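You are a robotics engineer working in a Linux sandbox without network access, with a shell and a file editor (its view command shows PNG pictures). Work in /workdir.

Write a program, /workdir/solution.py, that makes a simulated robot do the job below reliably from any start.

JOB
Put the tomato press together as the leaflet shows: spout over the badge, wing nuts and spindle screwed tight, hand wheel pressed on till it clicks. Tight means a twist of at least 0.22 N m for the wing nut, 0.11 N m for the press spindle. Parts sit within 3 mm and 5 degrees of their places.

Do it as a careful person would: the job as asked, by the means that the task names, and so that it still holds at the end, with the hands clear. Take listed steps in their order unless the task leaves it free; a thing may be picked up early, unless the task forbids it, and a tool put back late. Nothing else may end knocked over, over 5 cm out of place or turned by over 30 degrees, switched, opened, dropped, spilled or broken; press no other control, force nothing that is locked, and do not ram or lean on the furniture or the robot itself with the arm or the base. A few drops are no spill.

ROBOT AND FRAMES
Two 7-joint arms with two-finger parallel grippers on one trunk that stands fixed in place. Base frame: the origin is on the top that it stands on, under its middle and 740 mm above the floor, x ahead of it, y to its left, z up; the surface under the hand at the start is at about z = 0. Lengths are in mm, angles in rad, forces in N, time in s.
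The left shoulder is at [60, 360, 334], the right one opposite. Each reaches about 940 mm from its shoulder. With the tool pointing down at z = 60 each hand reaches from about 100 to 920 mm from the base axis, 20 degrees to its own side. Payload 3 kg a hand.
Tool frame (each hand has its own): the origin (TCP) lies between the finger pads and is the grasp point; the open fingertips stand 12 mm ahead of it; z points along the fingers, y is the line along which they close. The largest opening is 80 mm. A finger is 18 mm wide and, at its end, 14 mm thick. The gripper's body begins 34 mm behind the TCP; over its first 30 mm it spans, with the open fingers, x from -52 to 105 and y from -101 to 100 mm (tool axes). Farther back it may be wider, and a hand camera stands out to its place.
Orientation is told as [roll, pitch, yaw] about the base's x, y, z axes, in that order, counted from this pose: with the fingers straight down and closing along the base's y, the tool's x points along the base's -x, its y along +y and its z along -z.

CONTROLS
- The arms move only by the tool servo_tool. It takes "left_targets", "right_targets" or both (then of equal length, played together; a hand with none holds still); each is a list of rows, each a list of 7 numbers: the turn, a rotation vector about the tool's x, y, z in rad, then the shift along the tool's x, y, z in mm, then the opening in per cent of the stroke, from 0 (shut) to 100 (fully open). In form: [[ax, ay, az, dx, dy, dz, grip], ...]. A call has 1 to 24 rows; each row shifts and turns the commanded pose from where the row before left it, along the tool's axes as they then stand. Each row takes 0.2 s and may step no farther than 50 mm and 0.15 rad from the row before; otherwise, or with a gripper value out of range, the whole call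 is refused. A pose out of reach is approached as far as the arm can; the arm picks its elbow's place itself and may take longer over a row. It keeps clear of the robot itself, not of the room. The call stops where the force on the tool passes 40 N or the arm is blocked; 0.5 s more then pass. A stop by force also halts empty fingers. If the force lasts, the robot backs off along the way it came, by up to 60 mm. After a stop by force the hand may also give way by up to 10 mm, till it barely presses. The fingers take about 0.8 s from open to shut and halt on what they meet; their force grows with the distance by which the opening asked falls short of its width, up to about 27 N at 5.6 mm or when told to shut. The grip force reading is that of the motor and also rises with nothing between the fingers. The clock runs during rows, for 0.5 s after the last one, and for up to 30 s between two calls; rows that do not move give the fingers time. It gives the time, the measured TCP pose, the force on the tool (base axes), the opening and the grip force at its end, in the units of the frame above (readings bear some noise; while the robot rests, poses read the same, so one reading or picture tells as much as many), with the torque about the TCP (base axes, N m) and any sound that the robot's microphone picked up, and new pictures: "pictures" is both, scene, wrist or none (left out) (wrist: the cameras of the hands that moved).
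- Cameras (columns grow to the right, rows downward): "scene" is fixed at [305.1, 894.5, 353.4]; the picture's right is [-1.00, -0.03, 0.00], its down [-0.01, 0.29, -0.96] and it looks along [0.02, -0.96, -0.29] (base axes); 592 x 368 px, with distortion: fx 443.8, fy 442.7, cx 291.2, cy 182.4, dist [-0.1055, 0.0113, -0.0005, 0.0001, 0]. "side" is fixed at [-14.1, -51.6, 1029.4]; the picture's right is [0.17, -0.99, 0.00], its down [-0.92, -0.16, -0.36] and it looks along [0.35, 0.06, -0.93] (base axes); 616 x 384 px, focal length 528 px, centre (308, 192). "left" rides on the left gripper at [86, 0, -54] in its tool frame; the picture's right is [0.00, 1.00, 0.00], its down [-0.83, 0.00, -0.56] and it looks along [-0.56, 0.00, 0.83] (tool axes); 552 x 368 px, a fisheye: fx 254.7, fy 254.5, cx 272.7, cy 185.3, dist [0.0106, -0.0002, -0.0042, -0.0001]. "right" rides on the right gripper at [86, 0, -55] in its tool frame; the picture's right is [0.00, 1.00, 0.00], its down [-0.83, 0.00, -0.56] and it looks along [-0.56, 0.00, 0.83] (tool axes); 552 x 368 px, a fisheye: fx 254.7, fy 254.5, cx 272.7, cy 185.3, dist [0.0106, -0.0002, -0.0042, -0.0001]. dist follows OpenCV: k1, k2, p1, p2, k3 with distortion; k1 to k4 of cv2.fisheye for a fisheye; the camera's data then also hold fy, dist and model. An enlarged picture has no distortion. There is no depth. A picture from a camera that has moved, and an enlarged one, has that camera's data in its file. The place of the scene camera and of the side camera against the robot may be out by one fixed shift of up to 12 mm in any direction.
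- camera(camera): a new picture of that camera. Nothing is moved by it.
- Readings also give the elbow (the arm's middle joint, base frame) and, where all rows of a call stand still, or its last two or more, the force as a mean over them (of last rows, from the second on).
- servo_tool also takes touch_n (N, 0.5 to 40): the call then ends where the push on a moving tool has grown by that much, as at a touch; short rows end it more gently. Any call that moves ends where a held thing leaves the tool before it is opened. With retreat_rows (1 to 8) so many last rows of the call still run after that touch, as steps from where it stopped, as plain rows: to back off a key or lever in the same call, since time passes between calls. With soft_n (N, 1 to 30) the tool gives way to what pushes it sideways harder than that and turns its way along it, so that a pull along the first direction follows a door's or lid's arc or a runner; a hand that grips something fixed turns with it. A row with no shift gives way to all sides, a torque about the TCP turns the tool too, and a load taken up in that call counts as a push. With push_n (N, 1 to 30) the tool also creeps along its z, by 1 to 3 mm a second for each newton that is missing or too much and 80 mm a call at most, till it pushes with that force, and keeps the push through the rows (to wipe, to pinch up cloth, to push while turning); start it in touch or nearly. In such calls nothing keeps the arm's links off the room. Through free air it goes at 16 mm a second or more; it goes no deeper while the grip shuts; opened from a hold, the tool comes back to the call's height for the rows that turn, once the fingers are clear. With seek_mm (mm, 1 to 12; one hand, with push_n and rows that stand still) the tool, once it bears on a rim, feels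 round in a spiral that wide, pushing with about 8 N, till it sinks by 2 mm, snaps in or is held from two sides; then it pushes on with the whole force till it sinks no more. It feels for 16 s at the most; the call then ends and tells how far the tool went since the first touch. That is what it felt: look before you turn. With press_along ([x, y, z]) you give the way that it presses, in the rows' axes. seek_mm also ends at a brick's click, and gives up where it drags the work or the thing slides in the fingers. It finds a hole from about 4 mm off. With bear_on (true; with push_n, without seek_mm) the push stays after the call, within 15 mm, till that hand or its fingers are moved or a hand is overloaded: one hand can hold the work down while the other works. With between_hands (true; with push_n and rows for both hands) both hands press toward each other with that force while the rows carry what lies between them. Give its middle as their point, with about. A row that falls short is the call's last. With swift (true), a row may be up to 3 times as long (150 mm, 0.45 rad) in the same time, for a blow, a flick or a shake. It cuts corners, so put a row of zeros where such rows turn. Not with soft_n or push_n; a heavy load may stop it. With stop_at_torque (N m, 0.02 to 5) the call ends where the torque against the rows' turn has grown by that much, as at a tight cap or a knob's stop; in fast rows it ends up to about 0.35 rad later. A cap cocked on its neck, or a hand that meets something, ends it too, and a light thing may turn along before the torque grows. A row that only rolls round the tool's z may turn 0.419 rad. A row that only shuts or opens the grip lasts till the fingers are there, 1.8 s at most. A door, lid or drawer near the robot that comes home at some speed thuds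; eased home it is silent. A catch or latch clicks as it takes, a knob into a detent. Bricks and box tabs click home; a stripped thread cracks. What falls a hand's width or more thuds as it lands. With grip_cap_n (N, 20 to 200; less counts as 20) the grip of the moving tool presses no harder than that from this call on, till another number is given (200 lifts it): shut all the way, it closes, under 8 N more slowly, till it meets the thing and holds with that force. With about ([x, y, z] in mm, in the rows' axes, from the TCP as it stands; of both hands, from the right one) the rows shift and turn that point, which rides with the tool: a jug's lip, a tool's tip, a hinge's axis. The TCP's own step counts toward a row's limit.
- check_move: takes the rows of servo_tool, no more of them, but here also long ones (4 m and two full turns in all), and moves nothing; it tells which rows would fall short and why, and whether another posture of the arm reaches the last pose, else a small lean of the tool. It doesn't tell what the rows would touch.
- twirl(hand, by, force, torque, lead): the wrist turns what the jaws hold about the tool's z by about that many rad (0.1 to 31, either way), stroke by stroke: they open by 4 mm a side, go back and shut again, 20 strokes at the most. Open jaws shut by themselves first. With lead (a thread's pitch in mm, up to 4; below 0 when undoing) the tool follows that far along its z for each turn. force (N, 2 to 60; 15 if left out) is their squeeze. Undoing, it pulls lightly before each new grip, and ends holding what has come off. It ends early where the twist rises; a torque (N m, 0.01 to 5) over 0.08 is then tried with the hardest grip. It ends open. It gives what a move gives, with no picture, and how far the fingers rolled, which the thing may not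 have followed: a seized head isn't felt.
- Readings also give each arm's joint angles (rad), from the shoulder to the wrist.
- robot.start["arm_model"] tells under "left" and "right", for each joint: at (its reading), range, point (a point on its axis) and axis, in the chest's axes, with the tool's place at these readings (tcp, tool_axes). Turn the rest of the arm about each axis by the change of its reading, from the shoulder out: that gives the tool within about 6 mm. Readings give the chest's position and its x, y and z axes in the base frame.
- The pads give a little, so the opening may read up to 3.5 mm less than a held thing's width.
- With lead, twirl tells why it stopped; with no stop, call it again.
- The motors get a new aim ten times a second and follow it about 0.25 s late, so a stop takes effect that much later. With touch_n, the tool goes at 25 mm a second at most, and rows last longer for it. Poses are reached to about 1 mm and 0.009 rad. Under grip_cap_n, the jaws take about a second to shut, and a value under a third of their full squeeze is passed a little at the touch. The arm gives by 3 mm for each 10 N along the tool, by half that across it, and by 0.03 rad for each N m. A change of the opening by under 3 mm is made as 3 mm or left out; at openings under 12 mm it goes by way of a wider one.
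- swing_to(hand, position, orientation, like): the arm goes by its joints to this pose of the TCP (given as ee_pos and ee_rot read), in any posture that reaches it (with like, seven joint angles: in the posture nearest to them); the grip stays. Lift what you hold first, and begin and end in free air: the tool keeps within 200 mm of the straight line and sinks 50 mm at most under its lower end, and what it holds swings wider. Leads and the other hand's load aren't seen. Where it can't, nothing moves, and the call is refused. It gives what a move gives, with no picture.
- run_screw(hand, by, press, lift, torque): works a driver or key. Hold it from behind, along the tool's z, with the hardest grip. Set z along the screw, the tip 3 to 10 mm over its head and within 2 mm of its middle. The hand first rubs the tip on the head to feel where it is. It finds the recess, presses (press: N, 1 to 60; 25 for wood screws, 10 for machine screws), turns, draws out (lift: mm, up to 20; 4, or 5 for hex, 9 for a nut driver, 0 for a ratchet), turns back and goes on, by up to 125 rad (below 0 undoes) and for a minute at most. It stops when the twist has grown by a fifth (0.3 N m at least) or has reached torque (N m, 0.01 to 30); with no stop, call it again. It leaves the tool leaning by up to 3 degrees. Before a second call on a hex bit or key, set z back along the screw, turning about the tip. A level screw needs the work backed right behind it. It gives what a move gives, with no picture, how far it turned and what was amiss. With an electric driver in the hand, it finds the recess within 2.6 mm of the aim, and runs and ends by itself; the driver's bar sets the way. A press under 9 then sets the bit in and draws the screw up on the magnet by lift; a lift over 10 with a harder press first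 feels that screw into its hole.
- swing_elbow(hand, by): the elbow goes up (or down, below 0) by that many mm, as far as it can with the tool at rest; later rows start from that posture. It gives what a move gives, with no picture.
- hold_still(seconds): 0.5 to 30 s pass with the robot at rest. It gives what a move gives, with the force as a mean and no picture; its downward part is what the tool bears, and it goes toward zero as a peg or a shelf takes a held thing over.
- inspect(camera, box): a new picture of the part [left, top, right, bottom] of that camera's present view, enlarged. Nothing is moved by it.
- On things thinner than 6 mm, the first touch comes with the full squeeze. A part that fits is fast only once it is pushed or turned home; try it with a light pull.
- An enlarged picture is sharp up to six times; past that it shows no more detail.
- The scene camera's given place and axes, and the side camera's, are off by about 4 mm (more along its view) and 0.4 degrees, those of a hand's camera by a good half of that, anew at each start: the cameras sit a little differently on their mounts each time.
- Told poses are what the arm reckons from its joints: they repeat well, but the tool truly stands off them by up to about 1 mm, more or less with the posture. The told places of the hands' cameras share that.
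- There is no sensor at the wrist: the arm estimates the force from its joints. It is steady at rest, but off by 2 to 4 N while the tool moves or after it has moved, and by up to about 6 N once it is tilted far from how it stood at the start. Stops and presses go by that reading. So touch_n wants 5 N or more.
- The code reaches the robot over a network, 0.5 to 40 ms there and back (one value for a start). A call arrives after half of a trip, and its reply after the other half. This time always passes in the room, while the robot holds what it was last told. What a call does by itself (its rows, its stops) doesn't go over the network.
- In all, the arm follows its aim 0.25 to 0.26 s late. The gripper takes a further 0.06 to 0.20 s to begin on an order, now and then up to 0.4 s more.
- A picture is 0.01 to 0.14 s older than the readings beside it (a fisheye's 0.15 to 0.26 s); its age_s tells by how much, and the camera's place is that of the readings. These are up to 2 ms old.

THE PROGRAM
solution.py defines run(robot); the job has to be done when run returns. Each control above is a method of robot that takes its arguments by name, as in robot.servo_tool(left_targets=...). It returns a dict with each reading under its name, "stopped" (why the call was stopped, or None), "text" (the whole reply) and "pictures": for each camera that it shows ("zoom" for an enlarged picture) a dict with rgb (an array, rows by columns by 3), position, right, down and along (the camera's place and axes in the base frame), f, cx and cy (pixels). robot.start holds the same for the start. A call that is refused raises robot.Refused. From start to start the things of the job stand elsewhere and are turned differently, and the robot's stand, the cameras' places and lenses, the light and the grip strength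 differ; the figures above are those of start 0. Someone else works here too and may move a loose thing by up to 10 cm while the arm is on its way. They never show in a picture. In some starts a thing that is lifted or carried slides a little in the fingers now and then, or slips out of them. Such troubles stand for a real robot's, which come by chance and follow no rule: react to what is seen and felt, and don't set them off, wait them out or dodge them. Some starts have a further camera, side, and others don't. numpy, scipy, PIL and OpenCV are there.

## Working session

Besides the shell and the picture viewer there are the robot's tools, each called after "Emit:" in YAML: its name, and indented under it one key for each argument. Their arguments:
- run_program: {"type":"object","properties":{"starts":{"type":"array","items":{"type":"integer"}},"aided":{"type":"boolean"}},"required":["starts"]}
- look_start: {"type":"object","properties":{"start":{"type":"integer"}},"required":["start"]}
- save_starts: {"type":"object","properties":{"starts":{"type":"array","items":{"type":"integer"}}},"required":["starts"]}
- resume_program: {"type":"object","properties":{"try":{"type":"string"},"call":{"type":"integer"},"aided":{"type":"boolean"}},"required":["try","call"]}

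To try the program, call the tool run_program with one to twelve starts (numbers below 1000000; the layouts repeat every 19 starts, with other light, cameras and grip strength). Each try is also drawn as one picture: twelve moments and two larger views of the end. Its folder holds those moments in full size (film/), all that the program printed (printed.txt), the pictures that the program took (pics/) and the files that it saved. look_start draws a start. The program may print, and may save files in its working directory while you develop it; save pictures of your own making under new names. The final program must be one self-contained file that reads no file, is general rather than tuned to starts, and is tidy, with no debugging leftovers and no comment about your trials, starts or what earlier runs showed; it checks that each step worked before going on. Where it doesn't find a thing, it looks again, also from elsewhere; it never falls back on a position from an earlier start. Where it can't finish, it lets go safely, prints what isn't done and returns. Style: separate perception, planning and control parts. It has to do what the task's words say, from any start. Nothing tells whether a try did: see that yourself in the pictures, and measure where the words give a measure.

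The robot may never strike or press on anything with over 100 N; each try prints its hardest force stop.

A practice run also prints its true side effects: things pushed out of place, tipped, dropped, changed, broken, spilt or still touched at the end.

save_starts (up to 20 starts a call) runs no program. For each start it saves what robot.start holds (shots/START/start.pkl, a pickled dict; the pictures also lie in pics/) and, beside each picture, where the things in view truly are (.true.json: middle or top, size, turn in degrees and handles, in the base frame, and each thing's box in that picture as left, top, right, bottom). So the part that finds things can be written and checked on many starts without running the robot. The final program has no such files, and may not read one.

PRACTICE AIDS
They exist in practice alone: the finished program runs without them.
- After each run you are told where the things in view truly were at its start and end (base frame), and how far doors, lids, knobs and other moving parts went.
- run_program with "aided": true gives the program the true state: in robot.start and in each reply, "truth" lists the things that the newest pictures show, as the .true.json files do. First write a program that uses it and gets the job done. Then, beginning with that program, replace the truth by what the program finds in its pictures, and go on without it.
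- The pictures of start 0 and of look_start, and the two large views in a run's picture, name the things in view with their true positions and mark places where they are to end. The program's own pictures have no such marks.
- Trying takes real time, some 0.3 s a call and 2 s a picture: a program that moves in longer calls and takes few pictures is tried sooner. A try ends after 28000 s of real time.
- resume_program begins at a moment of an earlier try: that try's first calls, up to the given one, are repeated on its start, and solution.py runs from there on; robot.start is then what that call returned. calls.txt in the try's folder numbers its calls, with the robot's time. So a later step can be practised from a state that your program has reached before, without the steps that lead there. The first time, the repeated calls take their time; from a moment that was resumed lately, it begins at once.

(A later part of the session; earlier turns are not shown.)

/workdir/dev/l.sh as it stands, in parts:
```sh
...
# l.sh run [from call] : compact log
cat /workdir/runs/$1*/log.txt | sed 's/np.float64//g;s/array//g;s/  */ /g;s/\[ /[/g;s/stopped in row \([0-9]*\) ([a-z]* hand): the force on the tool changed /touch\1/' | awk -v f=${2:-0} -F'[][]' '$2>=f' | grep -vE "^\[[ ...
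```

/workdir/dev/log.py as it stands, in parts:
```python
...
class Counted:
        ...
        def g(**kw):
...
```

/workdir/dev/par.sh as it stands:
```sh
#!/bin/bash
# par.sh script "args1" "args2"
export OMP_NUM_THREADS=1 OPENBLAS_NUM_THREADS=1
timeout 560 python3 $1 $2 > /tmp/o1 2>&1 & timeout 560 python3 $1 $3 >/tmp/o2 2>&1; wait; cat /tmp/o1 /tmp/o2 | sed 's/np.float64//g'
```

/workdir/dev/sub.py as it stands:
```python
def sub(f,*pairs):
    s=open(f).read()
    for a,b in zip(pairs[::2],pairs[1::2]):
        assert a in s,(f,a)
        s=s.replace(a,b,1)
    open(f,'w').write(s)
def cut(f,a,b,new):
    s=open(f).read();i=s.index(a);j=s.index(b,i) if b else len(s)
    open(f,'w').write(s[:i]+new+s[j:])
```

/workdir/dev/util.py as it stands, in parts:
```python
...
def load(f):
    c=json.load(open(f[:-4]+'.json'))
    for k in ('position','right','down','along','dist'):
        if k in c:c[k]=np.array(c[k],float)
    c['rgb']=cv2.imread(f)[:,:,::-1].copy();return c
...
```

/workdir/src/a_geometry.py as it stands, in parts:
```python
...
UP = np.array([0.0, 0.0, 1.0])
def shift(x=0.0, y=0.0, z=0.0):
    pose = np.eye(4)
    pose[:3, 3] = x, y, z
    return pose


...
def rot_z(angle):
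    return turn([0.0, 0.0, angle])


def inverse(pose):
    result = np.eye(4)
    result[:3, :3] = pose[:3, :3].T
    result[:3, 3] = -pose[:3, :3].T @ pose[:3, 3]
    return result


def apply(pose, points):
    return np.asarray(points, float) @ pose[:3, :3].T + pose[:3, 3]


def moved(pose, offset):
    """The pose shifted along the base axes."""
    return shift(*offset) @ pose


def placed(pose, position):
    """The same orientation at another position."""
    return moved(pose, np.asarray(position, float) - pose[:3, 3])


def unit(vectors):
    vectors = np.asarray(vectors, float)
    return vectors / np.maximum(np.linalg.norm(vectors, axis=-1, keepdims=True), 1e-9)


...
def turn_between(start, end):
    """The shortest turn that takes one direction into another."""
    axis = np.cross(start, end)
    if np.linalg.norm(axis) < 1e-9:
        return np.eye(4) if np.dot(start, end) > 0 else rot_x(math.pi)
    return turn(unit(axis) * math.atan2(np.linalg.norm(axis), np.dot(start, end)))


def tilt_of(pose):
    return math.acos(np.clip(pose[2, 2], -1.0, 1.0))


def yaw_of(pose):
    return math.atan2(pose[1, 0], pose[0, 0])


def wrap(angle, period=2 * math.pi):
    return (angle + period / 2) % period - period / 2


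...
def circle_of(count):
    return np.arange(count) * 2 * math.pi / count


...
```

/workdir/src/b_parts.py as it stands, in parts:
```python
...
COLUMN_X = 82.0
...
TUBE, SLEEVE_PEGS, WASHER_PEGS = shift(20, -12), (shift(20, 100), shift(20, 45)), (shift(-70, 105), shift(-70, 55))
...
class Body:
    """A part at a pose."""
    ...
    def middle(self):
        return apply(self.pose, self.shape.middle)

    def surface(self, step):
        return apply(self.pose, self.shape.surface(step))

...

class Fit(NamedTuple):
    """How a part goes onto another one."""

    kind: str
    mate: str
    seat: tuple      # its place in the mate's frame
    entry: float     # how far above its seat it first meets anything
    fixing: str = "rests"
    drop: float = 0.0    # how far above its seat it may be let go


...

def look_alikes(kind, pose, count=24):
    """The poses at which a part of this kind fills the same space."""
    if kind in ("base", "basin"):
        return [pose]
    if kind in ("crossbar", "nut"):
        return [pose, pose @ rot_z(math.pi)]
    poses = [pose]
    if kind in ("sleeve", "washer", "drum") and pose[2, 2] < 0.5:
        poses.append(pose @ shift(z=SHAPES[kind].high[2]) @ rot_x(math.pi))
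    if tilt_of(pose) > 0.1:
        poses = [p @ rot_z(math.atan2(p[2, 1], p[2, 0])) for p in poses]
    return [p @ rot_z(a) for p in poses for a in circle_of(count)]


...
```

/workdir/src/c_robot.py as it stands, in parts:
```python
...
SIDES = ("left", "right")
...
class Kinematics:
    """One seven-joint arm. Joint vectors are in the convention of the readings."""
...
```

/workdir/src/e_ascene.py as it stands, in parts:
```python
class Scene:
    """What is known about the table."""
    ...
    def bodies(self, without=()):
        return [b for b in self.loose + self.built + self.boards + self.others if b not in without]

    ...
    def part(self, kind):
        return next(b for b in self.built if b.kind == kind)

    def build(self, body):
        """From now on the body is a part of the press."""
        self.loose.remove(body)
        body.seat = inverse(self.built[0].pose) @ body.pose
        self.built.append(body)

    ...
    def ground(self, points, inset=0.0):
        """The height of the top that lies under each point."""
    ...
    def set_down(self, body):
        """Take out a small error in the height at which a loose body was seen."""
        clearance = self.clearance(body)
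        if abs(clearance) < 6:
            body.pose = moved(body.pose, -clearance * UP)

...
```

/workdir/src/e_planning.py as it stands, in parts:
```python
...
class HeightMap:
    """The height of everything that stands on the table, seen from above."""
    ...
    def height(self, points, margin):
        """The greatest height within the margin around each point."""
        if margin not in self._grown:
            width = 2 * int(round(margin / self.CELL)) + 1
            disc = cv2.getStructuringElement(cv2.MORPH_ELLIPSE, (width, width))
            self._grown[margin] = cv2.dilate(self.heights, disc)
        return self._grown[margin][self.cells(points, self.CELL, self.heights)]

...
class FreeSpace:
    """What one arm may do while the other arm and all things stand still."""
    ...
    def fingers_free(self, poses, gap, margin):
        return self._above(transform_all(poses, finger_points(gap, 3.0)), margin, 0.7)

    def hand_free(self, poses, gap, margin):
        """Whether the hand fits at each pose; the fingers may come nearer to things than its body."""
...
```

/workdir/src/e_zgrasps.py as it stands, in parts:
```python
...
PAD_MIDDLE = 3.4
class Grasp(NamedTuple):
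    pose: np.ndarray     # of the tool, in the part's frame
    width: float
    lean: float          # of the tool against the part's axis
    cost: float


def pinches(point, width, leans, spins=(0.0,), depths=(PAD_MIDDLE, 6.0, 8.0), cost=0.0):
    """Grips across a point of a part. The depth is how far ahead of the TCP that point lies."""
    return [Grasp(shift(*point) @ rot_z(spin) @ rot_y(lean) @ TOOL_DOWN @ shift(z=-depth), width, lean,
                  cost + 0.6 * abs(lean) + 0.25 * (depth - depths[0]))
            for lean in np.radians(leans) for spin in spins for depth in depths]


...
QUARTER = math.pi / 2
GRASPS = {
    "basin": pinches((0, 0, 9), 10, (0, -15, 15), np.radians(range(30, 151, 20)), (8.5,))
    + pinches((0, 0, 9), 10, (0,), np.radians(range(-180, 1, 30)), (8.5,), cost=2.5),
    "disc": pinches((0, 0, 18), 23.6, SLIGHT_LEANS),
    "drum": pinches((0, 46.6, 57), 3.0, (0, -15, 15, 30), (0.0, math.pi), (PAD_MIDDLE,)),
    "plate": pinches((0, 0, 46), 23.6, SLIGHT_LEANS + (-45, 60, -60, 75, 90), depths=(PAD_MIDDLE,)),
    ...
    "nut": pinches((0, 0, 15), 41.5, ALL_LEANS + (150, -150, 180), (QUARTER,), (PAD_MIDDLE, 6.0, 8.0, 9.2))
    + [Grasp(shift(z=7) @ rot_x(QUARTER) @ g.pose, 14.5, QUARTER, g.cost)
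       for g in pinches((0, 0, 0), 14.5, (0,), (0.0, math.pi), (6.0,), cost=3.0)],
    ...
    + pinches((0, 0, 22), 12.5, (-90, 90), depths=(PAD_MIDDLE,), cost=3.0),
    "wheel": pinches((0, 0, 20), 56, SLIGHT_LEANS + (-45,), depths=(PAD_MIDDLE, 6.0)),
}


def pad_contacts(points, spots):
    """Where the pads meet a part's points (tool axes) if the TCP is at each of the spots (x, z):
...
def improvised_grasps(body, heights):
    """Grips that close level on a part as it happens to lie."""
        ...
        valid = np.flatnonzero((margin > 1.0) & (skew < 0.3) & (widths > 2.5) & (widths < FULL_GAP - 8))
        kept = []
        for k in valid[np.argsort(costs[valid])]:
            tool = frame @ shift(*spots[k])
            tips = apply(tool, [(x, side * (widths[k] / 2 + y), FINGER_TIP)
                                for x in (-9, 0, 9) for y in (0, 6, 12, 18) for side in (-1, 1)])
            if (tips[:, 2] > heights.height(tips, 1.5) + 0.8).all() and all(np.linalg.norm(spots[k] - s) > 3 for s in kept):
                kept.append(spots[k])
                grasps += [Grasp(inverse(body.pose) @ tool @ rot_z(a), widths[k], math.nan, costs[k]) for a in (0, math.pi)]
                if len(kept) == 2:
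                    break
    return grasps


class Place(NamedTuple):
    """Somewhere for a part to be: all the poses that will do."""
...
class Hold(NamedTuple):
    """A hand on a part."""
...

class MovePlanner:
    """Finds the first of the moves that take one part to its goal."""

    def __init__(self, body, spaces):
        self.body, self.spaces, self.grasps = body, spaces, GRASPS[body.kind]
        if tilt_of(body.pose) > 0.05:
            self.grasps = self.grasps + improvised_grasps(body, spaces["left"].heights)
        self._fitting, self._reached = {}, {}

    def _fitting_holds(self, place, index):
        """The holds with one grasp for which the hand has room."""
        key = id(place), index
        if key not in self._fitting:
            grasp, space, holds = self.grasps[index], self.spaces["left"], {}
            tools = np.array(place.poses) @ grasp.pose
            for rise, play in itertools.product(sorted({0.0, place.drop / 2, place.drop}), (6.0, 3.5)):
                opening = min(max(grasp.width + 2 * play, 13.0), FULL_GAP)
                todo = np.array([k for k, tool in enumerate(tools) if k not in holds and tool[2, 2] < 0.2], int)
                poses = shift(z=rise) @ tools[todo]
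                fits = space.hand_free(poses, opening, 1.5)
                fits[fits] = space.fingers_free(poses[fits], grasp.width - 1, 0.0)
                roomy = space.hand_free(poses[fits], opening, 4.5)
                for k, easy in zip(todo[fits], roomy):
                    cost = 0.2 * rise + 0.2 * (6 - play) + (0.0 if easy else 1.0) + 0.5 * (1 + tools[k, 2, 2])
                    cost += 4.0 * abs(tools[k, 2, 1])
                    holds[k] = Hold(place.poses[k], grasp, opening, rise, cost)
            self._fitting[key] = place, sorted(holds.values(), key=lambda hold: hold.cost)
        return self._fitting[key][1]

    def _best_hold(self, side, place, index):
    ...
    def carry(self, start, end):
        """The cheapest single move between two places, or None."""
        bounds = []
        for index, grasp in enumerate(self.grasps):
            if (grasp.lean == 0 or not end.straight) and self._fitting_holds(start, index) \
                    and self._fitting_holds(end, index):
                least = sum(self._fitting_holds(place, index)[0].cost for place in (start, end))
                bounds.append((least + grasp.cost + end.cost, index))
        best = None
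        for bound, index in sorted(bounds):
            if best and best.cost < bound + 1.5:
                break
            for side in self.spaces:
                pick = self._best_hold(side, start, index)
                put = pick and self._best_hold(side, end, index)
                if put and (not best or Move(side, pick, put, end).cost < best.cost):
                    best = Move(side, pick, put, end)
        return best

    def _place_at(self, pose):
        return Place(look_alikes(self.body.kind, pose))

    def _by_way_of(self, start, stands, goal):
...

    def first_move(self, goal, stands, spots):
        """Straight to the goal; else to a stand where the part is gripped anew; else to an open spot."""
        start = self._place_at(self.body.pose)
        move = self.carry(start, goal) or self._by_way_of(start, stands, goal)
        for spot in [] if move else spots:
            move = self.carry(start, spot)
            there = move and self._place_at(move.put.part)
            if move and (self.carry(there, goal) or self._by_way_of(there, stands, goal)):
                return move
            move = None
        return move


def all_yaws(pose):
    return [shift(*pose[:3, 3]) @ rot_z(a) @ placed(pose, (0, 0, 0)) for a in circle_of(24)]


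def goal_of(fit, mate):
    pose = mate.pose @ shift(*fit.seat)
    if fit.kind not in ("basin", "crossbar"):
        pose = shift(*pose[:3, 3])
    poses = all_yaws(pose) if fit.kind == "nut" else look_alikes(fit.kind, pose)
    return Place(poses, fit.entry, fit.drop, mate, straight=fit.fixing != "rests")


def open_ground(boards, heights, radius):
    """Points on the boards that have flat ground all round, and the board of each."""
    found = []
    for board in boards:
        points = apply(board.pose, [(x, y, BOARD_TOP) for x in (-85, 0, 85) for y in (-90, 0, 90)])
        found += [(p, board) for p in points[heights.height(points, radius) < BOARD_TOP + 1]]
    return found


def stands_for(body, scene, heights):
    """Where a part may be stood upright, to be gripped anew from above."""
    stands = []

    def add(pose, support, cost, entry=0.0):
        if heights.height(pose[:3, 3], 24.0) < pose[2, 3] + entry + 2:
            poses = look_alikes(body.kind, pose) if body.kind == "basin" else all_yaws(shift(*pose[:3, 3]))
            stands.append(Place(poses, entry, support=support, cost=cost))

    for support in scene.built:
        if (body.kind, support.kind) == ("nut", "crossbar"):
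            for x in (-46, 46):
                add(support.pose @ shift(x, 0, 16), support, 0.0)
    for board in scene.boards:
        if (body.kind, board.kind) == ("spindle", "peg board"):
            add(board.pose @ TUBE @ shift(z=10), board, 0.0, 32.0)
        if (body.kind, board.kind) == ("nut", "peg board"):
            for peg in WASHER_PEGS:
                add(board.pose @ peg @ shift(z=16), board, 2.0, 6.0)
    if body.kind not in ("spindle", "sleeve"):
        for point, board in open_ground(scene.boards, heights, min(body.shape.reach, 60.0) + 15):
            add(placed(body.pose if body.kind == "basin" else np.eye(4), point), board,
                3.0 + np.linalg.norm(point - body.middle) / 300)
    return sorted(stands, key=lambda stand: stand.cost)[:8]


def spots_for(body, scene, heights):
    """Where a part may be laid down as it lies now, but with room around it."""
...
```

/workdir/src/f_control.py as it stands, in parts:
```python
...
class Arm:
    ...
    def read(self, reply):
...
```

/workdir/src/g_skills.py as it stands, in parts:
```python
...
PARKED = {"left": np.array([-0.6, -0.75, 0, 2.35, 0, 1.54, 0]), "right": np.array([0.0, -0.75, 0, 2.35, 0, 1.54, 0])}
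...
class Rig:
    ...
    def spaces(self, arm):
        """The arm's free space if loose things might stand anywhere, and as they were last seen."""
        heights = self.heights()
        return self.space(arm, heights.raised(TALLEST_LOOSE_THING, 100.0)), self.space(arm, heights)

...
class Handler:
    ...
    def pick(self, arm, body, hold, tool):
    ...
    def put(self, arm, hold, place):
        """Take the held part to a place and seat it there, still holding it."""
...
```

```bash
cd /workdir && mkdir -p bak && cp -r src bak/src_01 && cat > /tmp/e.py <<'EOF'
exec(open('dev/sub.py').read())
cut('src/b_parts.py','class Fit(NamedTuple):','def look_alikes','''class Thread(NamedTuple):
    pitch: float
    tight: float     # the twist (N m) from which on it counts as tight


class Fit(NamedTuple):
    """How a part goes onto another one."""

    kind: str
    mate: str
    seat: tuple               # its place in the mate's frame
    entry: float              # how far above its seat it first meets anything
    drop: float = 0.0         # how far above its seat it may be let go
    play: float = 0.0         # how far it may be set off its mate's middle, toward the press's
    stand_off: float = 0.0    # how far above its seat it comes to rest until it is screwed or pressed home
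    thread: Thread = None


COLUMNS = (COLUMN_X, -COLUMN_X)
LEAFLET_STEPS = [
    Fit("basin", "base", (0, 0, 18), 8),
    Fit("disc", "basin", (0, 0, 4), 10),
    Fit("drum", "disc", (0, 0, 0), 7, play=0.7),
    Fit("plate", "drum", (0, 0, 22), 44, play=0.7),
    Fit("button", "plate", (0, 0, 56), 8, drop=4),
    *[Fit("sleeve", "base", (x, 0, 18), 138, drop=8) for x in COLUMNS],
    Fit("crossbar", "base", (0, 0, 128), 28),
    *[Fit("washer", "base", (x, 0, 144), 12, drop=5) for x in COLUMNS],
    *[Fit("nut", "base", (x, 0, 147), 9, stand_off=7.6, thread=Thread(1.25, 0.22)) for x in COLUMNS],
    Fit("spindle", "crossbar", (0, 0, -8), 32, stand_off=29.0, thread=Thread(3.0, 0.11)),
    Fit("wheel", "spindle", (0, 0, 54), 11, stand_off=4.0),
]


''')
f='src/e_zgrasps.py'
sub(f,'''    width: float
    lean: float          # of the tool against the part's axis
    cost: float

''','''    width: float
    cost: float = 0.0

    @property
    def straight(self):
        """Whether the hand is in line with the part."""
        return self.pose[2, 2] < -0.997 and np.linalg.norm(self.pose[:2, 3]) < 4.0

''','''@ shift(z=-depth), width, lean,
''','''@ shift(z=-depth), width,
''','''g.pose, 14.5, QUARTER, g.cost)''','''g.pose, 14.5, g.cost)''','''widths[k], math.nan, costs[k])''','''widths[k], costs[k])''',
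'''PAD_MIDDLE, 6.0)),
}
''','''PAD_MIDDLE, 6.0)),
}
# With the fingers on both sides of its hub, a wing nut is turned by its wings as with a spanner.
WING_FORK = pinches((0, 0, 12.6), 18.5, (0,), depths=(PAD_MIDDLE,))
''')
cut(f,'class MovePlanner:','    def _fitting_holds','''class MovePlanner:
    """Finds the first of the moves that take one part to its goal."""

    def __init__(self, body, spaces, grasps=None):
        self.body, self.spaces, self.grasps = body, spaces, grasps or GRASPS[body.kind]
        self.start = self._place_at(body.pose)
        self._fitting, self._reached = {}, {}

    def improvise(self):
        """Also consider the grips that suit the part only as it lies now."""
        self.grasps = self.grasps + improvised_grasps(self.body, self.spaces["left"].heights)

    def start_in_hand(self, side, grasp):
        """Plan from the part being held already."""
        self.start, self.grasps = Place([]), self.grasps + [grasp]
        hold, key = Hold(self.body.pose, grasp, grasp.width, 0.0, 0.0), (id(self.start), len(self.grasps) - 1)
        self._fitting[key] = self.start, [hold]
        self._reached.update({(s, *key): hold if s == side else None for s in SIDES})

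''')
sub(f,'''tools = np.array(place.poses) @ grasp.pose''','''tools = np.reshape(place.poses, (-1, 4, 4)) @ grasp.pose''',
'''(grasp.lean == 0 or not end.straight)''','''(grasp.straight or not end.straight)''')
cut(f,'    def first_move','def open_ground','''    def first_move(self, goal, stands, spots):
        """Straight to the goal; else to a stand where the part is gripped anew; else to an open spot."""
        move = self.carry(self.start, goal) or self._by_way_of(self.start, stands, goal)
        for spot in [] if move else spots:
            move = self.carry(self.start, spot)
            there = move and self._place_at(move.put.part)
            if move and (self.carry(there, goal) or self._by_way_of(there, stands, goal)):
                return move
            move = None
        return move

    def any_move(self, places):
        return next(filter(None, (self.carry(self.start, place) for place in places)), None)

    def hold_from_above(self):
        """The side, and its hold, with which to turn or press the part where it is; or None."""
        place = Place(look_alikes(self.body.kind, upright(self.body.pose)), straight=True)
        index = next(k for k, grasp in enumerate(self.grasps) if grasp.straight)
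        holds = [(side, self._best_hold(side, place, index)) for side in self.spaces]
        return min((found for found in holds if found[1]), key=lambda found: found[1].cost, default=None)


def all_yaws(pose):
    return [shift(*pose[:3, 3]) @ rot_z(a) @ placed(pose, (0, 0, 0)) for a in circle_of(24)]


def goal_of(fit, scene):
    """Where a part is to be brought; screwing or pressing it home comes after that."""
    mate = scene.part(fit.mate)
    pose = moved(upright(mate.pose) @ shift(*fit.seat), fit.stand_off * UP)
    inward = (scene.part("base").pose - pose)[:3, 3] * (1, 1, 0)
    pose = moved(pose, unit(inward) * min(fit.play, np.linalg.norm(inward)))
    poses = look_alikes(fit.kind, pose) if fit.kind in ("basin", "crossbar") else all_yaws(shift(*pose[:3, 3]))
    return Place(poses, fit.entry - fit.stand_off, fit.drop, mate, straight=fit.kind in ("spindle", "wheel"))


def height_over_seat(body, fit, scene):
    """How far a part is above its seat, if it is in line with it and turned the right way; else infinity."""
    seat = upright(scene.part(fit.mate).pose) @ shift(*fit.seat)
    offset = inverse(seat) @ body.pose
    turned = fit.kind == "basin" and abs(yaw_of(offset)) > 0.07
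    if turned or np.linalg.norm(offset[:2, 3]) > 2.6 or tilt_of(offset) > 0.075 or offset[2, 3] < -3.0:
        return math.inf
    return offset[2, 3]


''')
sub(f,'''    for support in scene.built:
        if (body.kind, support.kind) == ("nut", "crossbar"):
            for x in (-46, 46):
                add(support.pose @ shift(x, 0, 16), support, 0.0)
''','','''        if (body.kind, board.kind) == ("nut", "peg board"):
            for peg in WASHER_PEGS:
                add(board.pose @ peg @ shift(z=16), board, 2.0, 6.0)
''','','''@ UP)], support=board))'''.replace('@','*'),'''* UP)], drop=6.0, support=board))''')
sub('src/a_geometry.py','''def wrap(angle''','''def upright(pose):
    """The pose with its tilt taken out."""
    return placed(turn_between(pose[:3, 2], UP) @ pose, pose[:3, 3])


def wrap(angle''')
EOF
python3 /tmp/e.py && cat > dev/p1.py <<'EOF'
exec(open('/workdir/dev/vis.py').read());exec(open('/workdir/dev/truth.py').read())
def note(*a): pass
def found_scene(n):
    B,walls=pickle.load(open(f'/workdir/dev/found{n}.pkl','rb'));sc=Scene();sc.walls=walls
    for k,p in B:
        b=Body(k,p);(sc.built if k=='base' else sc.others if k=='leaflet' else sc.boards if 'board' in k else sc.loose).append(b)
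    for b in sc.boards+sc.built: b.pose[2,3]=0
    for b in sc.loose: sc.set_down(b)
    return sc
def spaces_of(sc,body,K):
    H=HeightMap(sc.bodies([body]));return H,{s:FreeSpace(H,sc.walls,K[s],K[o],PARKED[o]) for s,o in zip(SIDES,SIDES[::-1])}
def lean(g): return int(round(np.degrees(np.arccos(np.clip(-g.pose[2,2],-1,1)))))
def plan_all(n,only=None):
    S=pickle.load(open(f'shots/{n%19}/start.pkl','rb'));sc=found_scene(n)
    K={s:Kinematics(s,S) for s in SIDES};out=[];T0=time.time()
    for fit in LEAFLET_STEPS:
        body=[b for b in sc.loose if b.kind==fit.kind][0]
        txt=fit.kind+'(%d):'%np.degrees(tilt_of(body.pose))
        goal=goal_of(fit,sc)
        for rep in range(4):
            if only and fit.kind not in only: body.pose=goal.poses[0];break
            t=time.time()
            H,sp=spaces_of(sc,body,K);P=MovePlanner(body,sp);P.improvise()
            m=P.first_move(goal,stands_for(body,sc,H),spots_for(body,sc,H))
            if m is None: txt+=' NONE(%.0fs)'%(time.time()-t);body.pose=goal.poses[0];break
            txt+=' %s%d%s/%.1f'%(m.side[0],lean(m.pick.grasp),'' if any(m.pick.grasp is g for g in GRASPS[fit.kind]) else 'i',m.cost)+('' if m.place is goal else '>%s(%d)'%(m.place.support.kind[:3],m.put.part[2,3]))+('(%.0fs)'%(time.time()-t) if time.time()-t>8 else '')
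            body.pose=m.put.part
            if m.place is goal: break
        if fit.stand_off and (not only or fit.kind in only):
            H,sp=spaces_of(sc,body,K)
            for G in [None]+[WING_FORK]*(fit.kind=='nut'):
                h=MovePlanner(body,sp,G).hold_from_above();txt+=' +%s%.1f'%(h[0][0],h[1].cost) if h else ' +NONE'
                body.pose=moved(body.pose,-fit.stand_off*UP*(G is None))
        if not only or fit.kind in only: out.append(txt)
        sc.build(body)
    print(n,'%.0fs'%(time.time()-T0),' | '.join(out),flush=True)
if __name__=='__main__':
    only=[a for a in sys.argv[1:] if not a.isdigit()]
    for n in map(int,filter(str.isdigit,sys.argv[1:])): plan_all(n,only)
EOF
dev/par.sh dev/p1.py "21 23 25 26 28" "30 32 33 35 36"
```

```text
21 20s basin(0): l0/0.6 | disc(0): r0i/3.6 | drum(9): l0/0.2 | plate(0): r0/1.3 | button(0): l0/1.6 | sleeve(0): l0/1.4 | sleeve(0): l0/2.3 | crossbar(0): r0/0.7 | washer(0): l0/1.6 | washer(0): l0/2.2 | nut(91): NONE(0s) +l3.0 +r0.4 | nut(92): r77i/7.8 +l2.0 +l2.6 | spindle(89): r75/2.2>peg(10) l0/1.2 +l0.3 | wheel(42): r0/1.7 +l0.3
23 24s basin(0): l0/1.4 | disc(0): l30/5.4>dry(8) l0/2.2 | drum(0): l0/0.5 | plate(0): r0/1.0 | button(90): l62/4.2 | sleeve(0): l0/1.4 | sleeve(0): r0/1.4 | crossbar(0): r0/0.2 | washer(0): l0/1.5 | washer(0): l15/2.2 | nut(85): l85i/2.9 +r1.1 +l0.8 | nut(86): l87i/2.5 +r0.5 +l2.9 | spindle(89): r50/2.2>peg(10) l0/1.1 +l0.3 | wheel(0): l0/1.8 +l0.3
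25 20s basin(0): l0/1.0 | disc(0): r0/1.9 | drum(0): l0/0.1 | plate(0): r0/0.9 | button(0): l15/2.6 | sleeve(0): l0/1.6 | sleeve(0): r0/2.6 | crossbar(0): r0/0.8 | washer(0): l15/2.5 | washer(0): l0/2.0 | nut(82): r38i/3.0 +l1.4 +l2.6 | nut(87): NONE(0s) +r2.8 +l0.4 | spindle(91): l62/4.5>peg(10) l0/1.9 +r0.4 | wheel(22): r0/0.8 +r0.4
26 21s basin(0): l0/0.9 | disc(0): l0/2.8 | drum(0): l0/0.1 | plate(0): r0/1.1 | button(0): l0/1.8 | sleeve(0): l0/1.4 | sleeve(0): r0/1.4 | crossbar(0): r0/0.4 | washer(0): l15/2.1 | washer(0): l0/2.8 | nut(85): r86i/1.8 +l0.9 +r1.0 | nut(87): l42i/2.9 +l2.4 +r1.0 | spindle(86): r40/2.1>peg(10) l0/1.2 +r0.2 | wheel(0): l0/2.1 +r0.3
28 22s basin(0): l0/0.7 | disc(0): r0/1.5 | drum(0): l0/0.1 | plate(0): r0/0.6 | button(0): l15/2.4 | sleeve(0): l0/1.6 | sleeve(0): r50/1.5 | crossbar(0): r0/0.6 | washer(0): l0/1.8 | washer(0): l0/1.7 | nut(88): l88i/3.3 +r3.1 +l0.2 | nut(91): l77i/4.1 +r2.6 +l0.5 | spindle(90): r75/1.9>peg(10) l0/1.5 +l0.2 | wheel(40): r15/4.4>peg(8) r0/2.1 +r0.2
30 26s basin(0): NONE(2s) | disc(0): l30/6.7>dry(8) l0/4.1 | drum(0): r0/1.2 | plate(0): r15/1.2 | button(0): l15/2.5 | sleeve(0): r0/2.5 | sleeve(0): r0/1.9 | crossbar(0): r0/0.5 | washer(0): r15/2.3 | washer(0): l0/1.9 | nut(90): l90i/6.2 +NONE +r6.1 | nut(91): l91i/6.3 +r0.4 +l2.3 | spindle(89): r62/3.8>peg(10) r0/2.1 +r0.3 | wheel(41): r0/2.4 +r0.3
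32 30s basin(0): l0/1.4 | disc(0): l45/6.1>dry(8) r0/2.6 | drum(0): l0/0.4 | plate(0): r0/0.7 | button(0): l0/0.8 | sleeve(0): l0/2.3 | sleeve(0): l0/1.3 | crossbar(26): NONE(2s) | washer(0): l0/2.3 | washer(0): l0/1.4 | nut(95): l96i/8.8>peg(17) l96i/6.5 +r0.9 +l1.4 | nut(95): l80i/6.6 +r2.0 +l0.6 | spindle(86): r75/2.8>peg(10) l0/1.1 +l0.2 | wheel(0): r45/4.9>peg(8) l0/1.7 +l0.2
33 28s basin(0): l0/2.1 | disc(0): l30/5.5>dry(8) l0/3.0 | drum(0): r0/0.9 | plate(0): r0/1.0 | button(0): l15/2.0 | sleeve(0): l0/1.6 | sleeve(0): r50/1.8 | crossbar(0): r0/0.2 | washer(0): l0/1.7 | washer(0): r0/2.2 | nut(121): r152i/3.4>peg(20) r92i/2.8 +l2.9 +r0.3 | nut(84): NONE(0s) +r1.8 +l2.4 | spindle(90): r40/1.5>peg(10) l0/1.7 +r0.6 | wheel(0): l0/2.2 +r0.6
35 22s basin(0): l0/1.2 | disc(0): r45/5.4 | drum(0): r0/0.8 | plate(0): r0/1.0 | button(27): r0/2.0 | sleeve(0): l0/1.6 | sleeve(0): r50/1.9 | crossbar(20): r20i/4.7 | washer(0): l0/1.6 | washer(0): r0/2.1 | nut(130): r130i/3.2>peg(23) r100i/2.9 +l2.6 +r0.2 | nut(86): l71i/2.5 +r2.5 +l3.2 | spindle(88): l40/3.3>peg(9) l0/1.7 +r0.5 | wheel(0): l0/2.4 +r0.5
36 21s basin(0): l0/1.2 | disc(0): l45/3.1 | drum(0): l0/0.3 | plate(0): r0/1.5 | button(0): l0/1.5 | sleeve(0): r0/1.6 | sleeve(0): r0/1.2 | crossbar(0): r0/2.3 | washer(0): l15/2.2 | washer(0): l0/1.3 | nut(93): l94i/3.4 +r2.2 +r2.0 | nut(84): NONE(0s) +r3.1 +l0.3 | spindle(90): r91i/1.6>peg(20) r75/1.8>peg(10) l0/1.1 +r0.3 | wheel(0): l0/1.4 +r0.3
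```

```bash
cd /workdir && cat > dev/p2.py <<'EOF'
exec(open('/workdir/dev/p1.py').read().split("if __name__")[0])
kind=sys.argv[1]
for n in map(int,sys.argv[2:]):
    S=pickle.load(open(f'shots/{n%19}/start.pkl','rb'));sc=found_scene(n)
    K={s:Kinematics(s,S) for s in SIDES}
    for fit in LEAFLET_STEPS:
        body=[b for b in sc.loose if b.kind==fit.kind][0];goal=goal_of(fit,sc)
        if fit.kind==kind:
            H,sp=spaces_of(sc,body,K)
            P=MovePlanner(body,sp);P.improvise();st=P.start;stands=stands_for(body,sc,H)
            if not P.first_move(goal,stands,spots_for(body,sc,H)):
              print(n,body.middle.round(1),'z-row',body.pose[2,:3].round(2),'low %.1f'%body.surface(3.)[:,2].min(),'ground',sc.ground(body.middle[None]),'stands',[(s.support.kind[:3],int(s.poses[0][2,3])) for s in stands],len(P.grasps)-len(GRASPS[kind]),'goal',goal.poses[0][:3,3].round(),'near',[(b.kind,(b.middle-body.middle).round()) for b in sc.bodies([body]) if np.linalg.norm((b.middle-body.middle)[:2])<b.shape.reach+body.shape.reach+25])
              for i,g in enumerate(P.grasps):
                f=P._fitting_holds(st,i)
                if f: print('   ',i,lean(g),'%.1f'%g.width,len(f),[s[0] for s in SIDES if P._best_hold(s,st,i)],[(len(P._fitting_holds(e,i)),''.join(s[0] for s in SIDES if P._best_hold(s,e,i))) for e in [goal]+stands[:3]])
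        body.pose=moved(goal.poses[0],-fit.stand_off*UP);sc.build(body)
EOF
dev/par.sh dev/p2.py "nut 21 25 33 36" "basin 30"; python3 dev/p2.py crossbar 32
```

```text
21 [ 217.1 -310.8   10.7] z-row [-0.02  1.   -0.03] low 2.7 ground [0.] stands [('peg', 8), ('peg', 8), ('peg', 7), ('peg', 7), ('dry', 7), ('dry', 7), ('dry', 8), ('dry', 7)] 8 goal [300. -24. 155.] near [('peg board', array([123.,  61.,  10.]))]
25 [ 437.5 -434.5    9.2] z-row [0.04 1.   0.05] low 0.8 ground [0.] stands [('peg', 8), ('peg', 7), ('peg', 8), ('peg', 7), ('dry', 8), ('dry', 7), ('dry', 7), ('dry', 8)] 0 goal [279.  32. 155.] near [('wheel', array([-67., -10.,   7.])), ('peg board', array([-97., 134.,  12.]))]
33 [ 207.7 -247.2    8.8] z-row [-0.18  0.98  0.09] low 0.0 ground [0.] stands [('peg', 7), ('peg', 8), ('peg', 8), ('dry', 7), ('dry', 7), ('dry', 7), ('dry', 7), ('dry', 7)] 0 goal [146.  85. 155.] near [('spindle', array([14., 70., 11.])), ('peg board', array([131.,  47.,  12.]))]
36 [352.2 -15.7   9. ] z-row [-0.    0.99  0.1 ] low 0.0 ground [0.] stands [('peg', 8), ('peg', 7), ('peg', 8), ('peg', 7), ('dry', 7), ('dry', 8), ('dry', 7), ('dry', 7)] 14 goal [323.  29. 155.] near [('base', array([-24., 127.,  69.])), ('sleeve', array([-29.,  45.,  64.])), ('crossbar', array([-26., 127., 131.])), ('washer', array([-29.,  45., 136.])), ('peg board', array([ -18., -134.,   12.])), ('leaflet', array([258., 141., 126.]))]
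30 [351.3 450.2  21. ] z-row [0. 0. 1.] low 8.0 ground [8.] stands [('dry', 8)] 0 goal [198. 116.  18.] near [('drum', array([  23., -129.,   20.])), ('drying board', array([-56., -66., -17.]))]
    2 0 10.0 1 ['l'] [(0, ''), (0, '')]
    6 0 10.0 1 ['l'] [(1, 'r'), (1, 'l')]
    13 15 10.0 1 [] [(0, ''), (1, '')]
    14 15 10.0 1 [] [(0, ''), (1, '')]
    15 15 10.0 1 [] [(0, ''), (1, '')]
    16 15 10.0 1 [] [(0, ''), (1, '')]
    21 0 10.0 1 ['l'] [(0, ''), (1, 'l')]
    22 0 10.0 1 ['l'] [(1, 'r'), (1, 'l')]
    23 0 10.0 1 ['l'] [(0, ''), (1, 'l')]
    26 0 10.0 1 ['l'] [(1, 'r'), (1, 'l')]
32 [ 419.  -211.5   18.2] z-row [-0.    0.45  0.9 ] low 0.0 ground [0.] stands [('peg', 8), ('dry', 7), ('dry', 7), ('dry', 7), ('dry', 7), ('dry', 7), ('dry', 8), ('dry', 8)] 36 goal [303.  21. 128.] near [('base', array([-115.,  233.,   60.])), ('peg board', array([-130.,  -38.,    3.])), ('leaflet', array([139., 127., 116.]))]
    59 11 27.8 1 [] [(2, ''), (24, ''), (24, ''), (21, '')]
    62 19 27.8 1 [] [(2, ''), (22, ''), (22, ''), (21, '')]
    64 71 27.8 1 [] [(2, ''), (0, ''), (0, ''), (0, '')]
```

```bash
cd /workdir && cat > dev/p4.py <<'EOF'
exec(open('/workdir/dev/p1.py').read().split("if __name__")[0])
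def top(sc,body,R=60,s=4):
    H=HeightMap(sc.bodies([body]));c=body.middle
    xs=np.arange(R,-R,-1/s);P=np.stack(np.broadcast_arrays(c[0]+xs[:,None],c[1]+xs[None],0.),-1)
    h=H.height(P,0.0);im=cv2.applyColorMap(np.clip(np.sqrt(h/160)*255,0,255).astype(np.uint8),cv2.COLORMAP_VIRIDIS)
    p=body.surface(1.0);p=p[np.argsort(p[:,2])]
    for q in p: cv2.circle(im,(int((c[1]+R-q[1])*s),int((c[0]+R-q[0])*s)),2,(0,int(min(255,q[2]*9)),255),-1)
    return im
if __name__=='__main__':
  ims=[]
  for n,at in ((21,(217,-310)),(25,(437,-434)),(33,(207,-247)),(36,(352,-15)),(32,(419,-211)),(30,(351,450))):
    sc=found_scene(n);b=min(sc.loose,key=lambda b:np.linalg.norm(b.middle[:2]-at));R=60 if b.kind=='nut' else 160
    ims.append(top(sc,b,R,180/R))
  cv2.imwrite('v/a.png',np.vstack([np.hstack([i[:360,:360] for i in ims[:3]]),np.hstack([i[:360,:360] for i in ims[3:]])]))
EOF
python3 dev/p4.py
```

```text
(no output)
```

View /workdir/v/a.png

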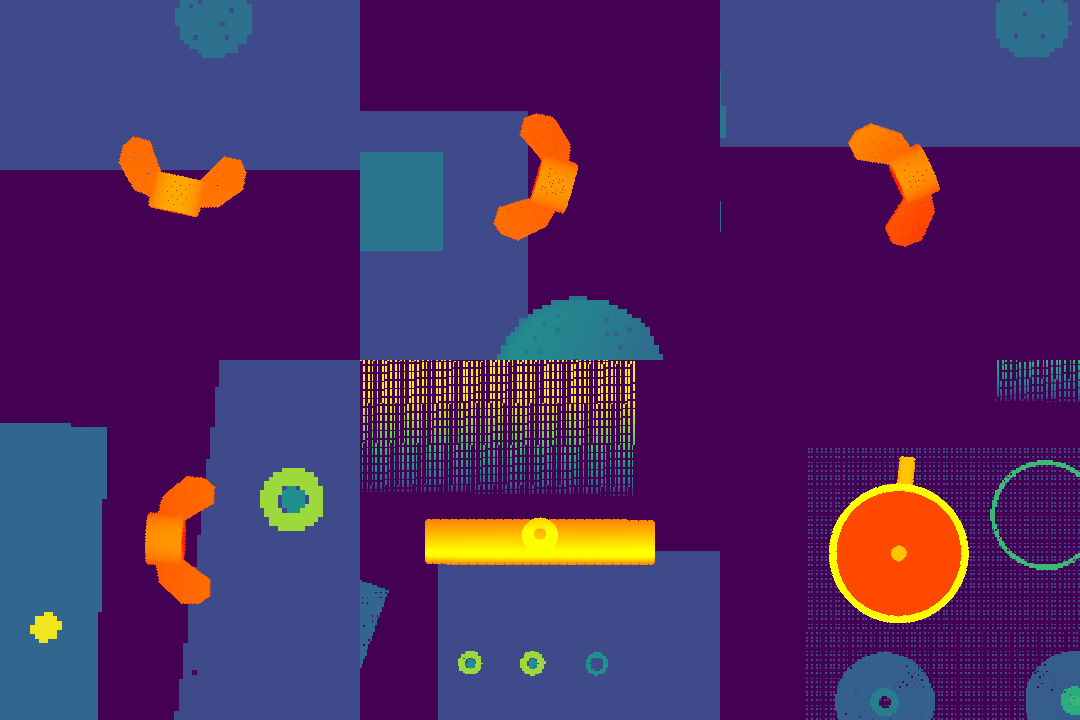

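```bash
cd /workdir && cat > dev/p5.py <<'EOF'
exec(open('/workdir/dev/p1.py').read().split("if __name__")[0])
for n,at in ((21,(217,-310)),(25,(437,-434)),(33,(207,-247)),(36,(352,-15))):
    sc=found_scene(n);b=min(sc.loose,key=lambda b:np.linalg.norm(b.middle[:2]-at))
    S=pickle.load(open(f'shots/{n%19}/start.pkl','rb'));K={s:Kinematics(s,S) for s in SIDES}
    sc.loose=[x for x in sc.loose if x.kind in('nut','spindle','wheel')]
    H,sp=spaces_of(sc,b,K);G=improvised_grasps(b,H)
    print(n,'tips',apply(b.pose,[(20.5,0,15),(-20.5,0,15),(0,0,5)]).round(1).tolist(),[bo.pose[2,3] for bo in sc.boards])
    T=[t for t in json.load(open(max(glob.glob(f'shots/{n%19}/pics/*.true.json'),key=lambda f:len(open(f).read()))))['things'] if t['name']=='wing nut'];print([(t['centre'],t['size'],t['tilt'],t.get('foot_top_z')) for t in T])
    for g in G[::2]:
        T=b.pose@g.pose;s=sp['left']
        print('   w%.1f c%.1f'%(g.width,g.cost),T[:3,2].round(2),T[:3,1].round(2),T[2,3].round(1),[(s.fingers_free(T[None],g.width+p,1.5)[0],s.hand_free([T],g.width+p,1.5)[0]) for p in (7,12)],s.fingers_free(T[None],g.width-1,0.)[0])
EOF
python3 dev/p5.py | sed 's/np.True_/T/g;s/np.False_/F/g;s/np.float64//g'
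```

```text
21 tips [[225.9, -291.7, 10.1], [217.2, -331.8, 11.0], [211.8, -309.6, 10.8]] [(0.0), (0.0)]
[([346.0, -298.0, 16.0], [42.0, 16.0, 21.0], 90, [2.0, 29.0]), ([217.0, -311.0, 10.0], [42.0, 16.0, 21.0], 80, [-1.0, 20.0])]
   w41.3 c3.2 [ 0.25 -0.05 -0.97] [-0.21 -0.98 -0.  ] 20.7 [(F, F), (F, F)] False
   w41.3 c4.5 [ 0.25 -0.05 -0.97] [-0.21 -0.98 -0.  ] 20.7 [(F, F), (F, F)] True
   w41.3 c4.3 [ 0.49 -0.11 -0.87] [-0.21 -0.98 -0.  ] 19.9 [(F, F), (F, F)] False
   w41.3 c4.6 [-0.69  0.15 -0.71] [-0.21 -0.98 -0.  ] 15.8 [(F, F), (F, F)] False
25 tips [[419.1, -424.4, 10.2], [458.4, -435.8, 8.7], [436.0, -439.7, 9.0]] [(0.0), (0.0)]
[([437.0, -434.0, 9.0], [42.0, 16.0, 21.0], 81, [-1.0, 20.0]), ([231.0, -347.0, 16.0], [42.0, 16.0, 21.0], 90, [8.0, 24.0])]
33 tips [[187.3, -251.0, 5.5], [224.4, -235.0, 12.9], [209.9, -252.1, 8.4]] [(0.0), (0.0)]
[([455.0, -57.0, 7.0], [42.0, 16.0, 21.0], 121, [-5.0, 19.0]), ([209.0, -248.0, 8.0], [42.0, 16.0, 21.0], 90, [-6.0, 21.0])]
36 tips [[372.5, -21.1, 9.4], [331.5, -19.3, 9.6], [352.4, -10.3, 8.5]] [(0.0), (0.0)]
[([293.0, -163.0, 16.0], [42.0, 16.0, 21.0], 90, [8.0, 24.0]), ([352.0, -15.0, 9.0], [42.0, 16.0, 21.0], 82, [0.0, 19.0])]
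   w41.2 c4.3 [ 0.01  0.26 -0.97] [-1.    0.04  0.  ] 15.3 [(F, F), (F, F)] True
   w41.2 c2.5 [ 0.02  0.5  -0.87] [-1.    0.04  0.  ] 16.2 [(F, F), (F, F)] False
   w41.2 c3.3 [-0.02 -0.5  -0.87] [-1.    0.04  0.  ] 16.2 [(F, F), (F, F)] True
   w41.2 c1.5 [ 0.03  0.71 -0.71] [-1.    0.04  0.  ] 17.1 [(F, F), (F, F)] False
   w41.2 c3.9 [ 0.03  0.71 -0.71] [-1.    0.04  0.  ] 16.2 [(F, F), (F, F)] True
   w41.2 c1.7 [-0.03 -0.71 -0.71] [-1.    0.04  0.  ] 18.0 [(F, F), (F, F)] False
   w41.2 c4.6 [-0.03 -0.71 -0.71] [-1.    0.04  0.  ] 18.0 [(T, F), (T, F)] True
```

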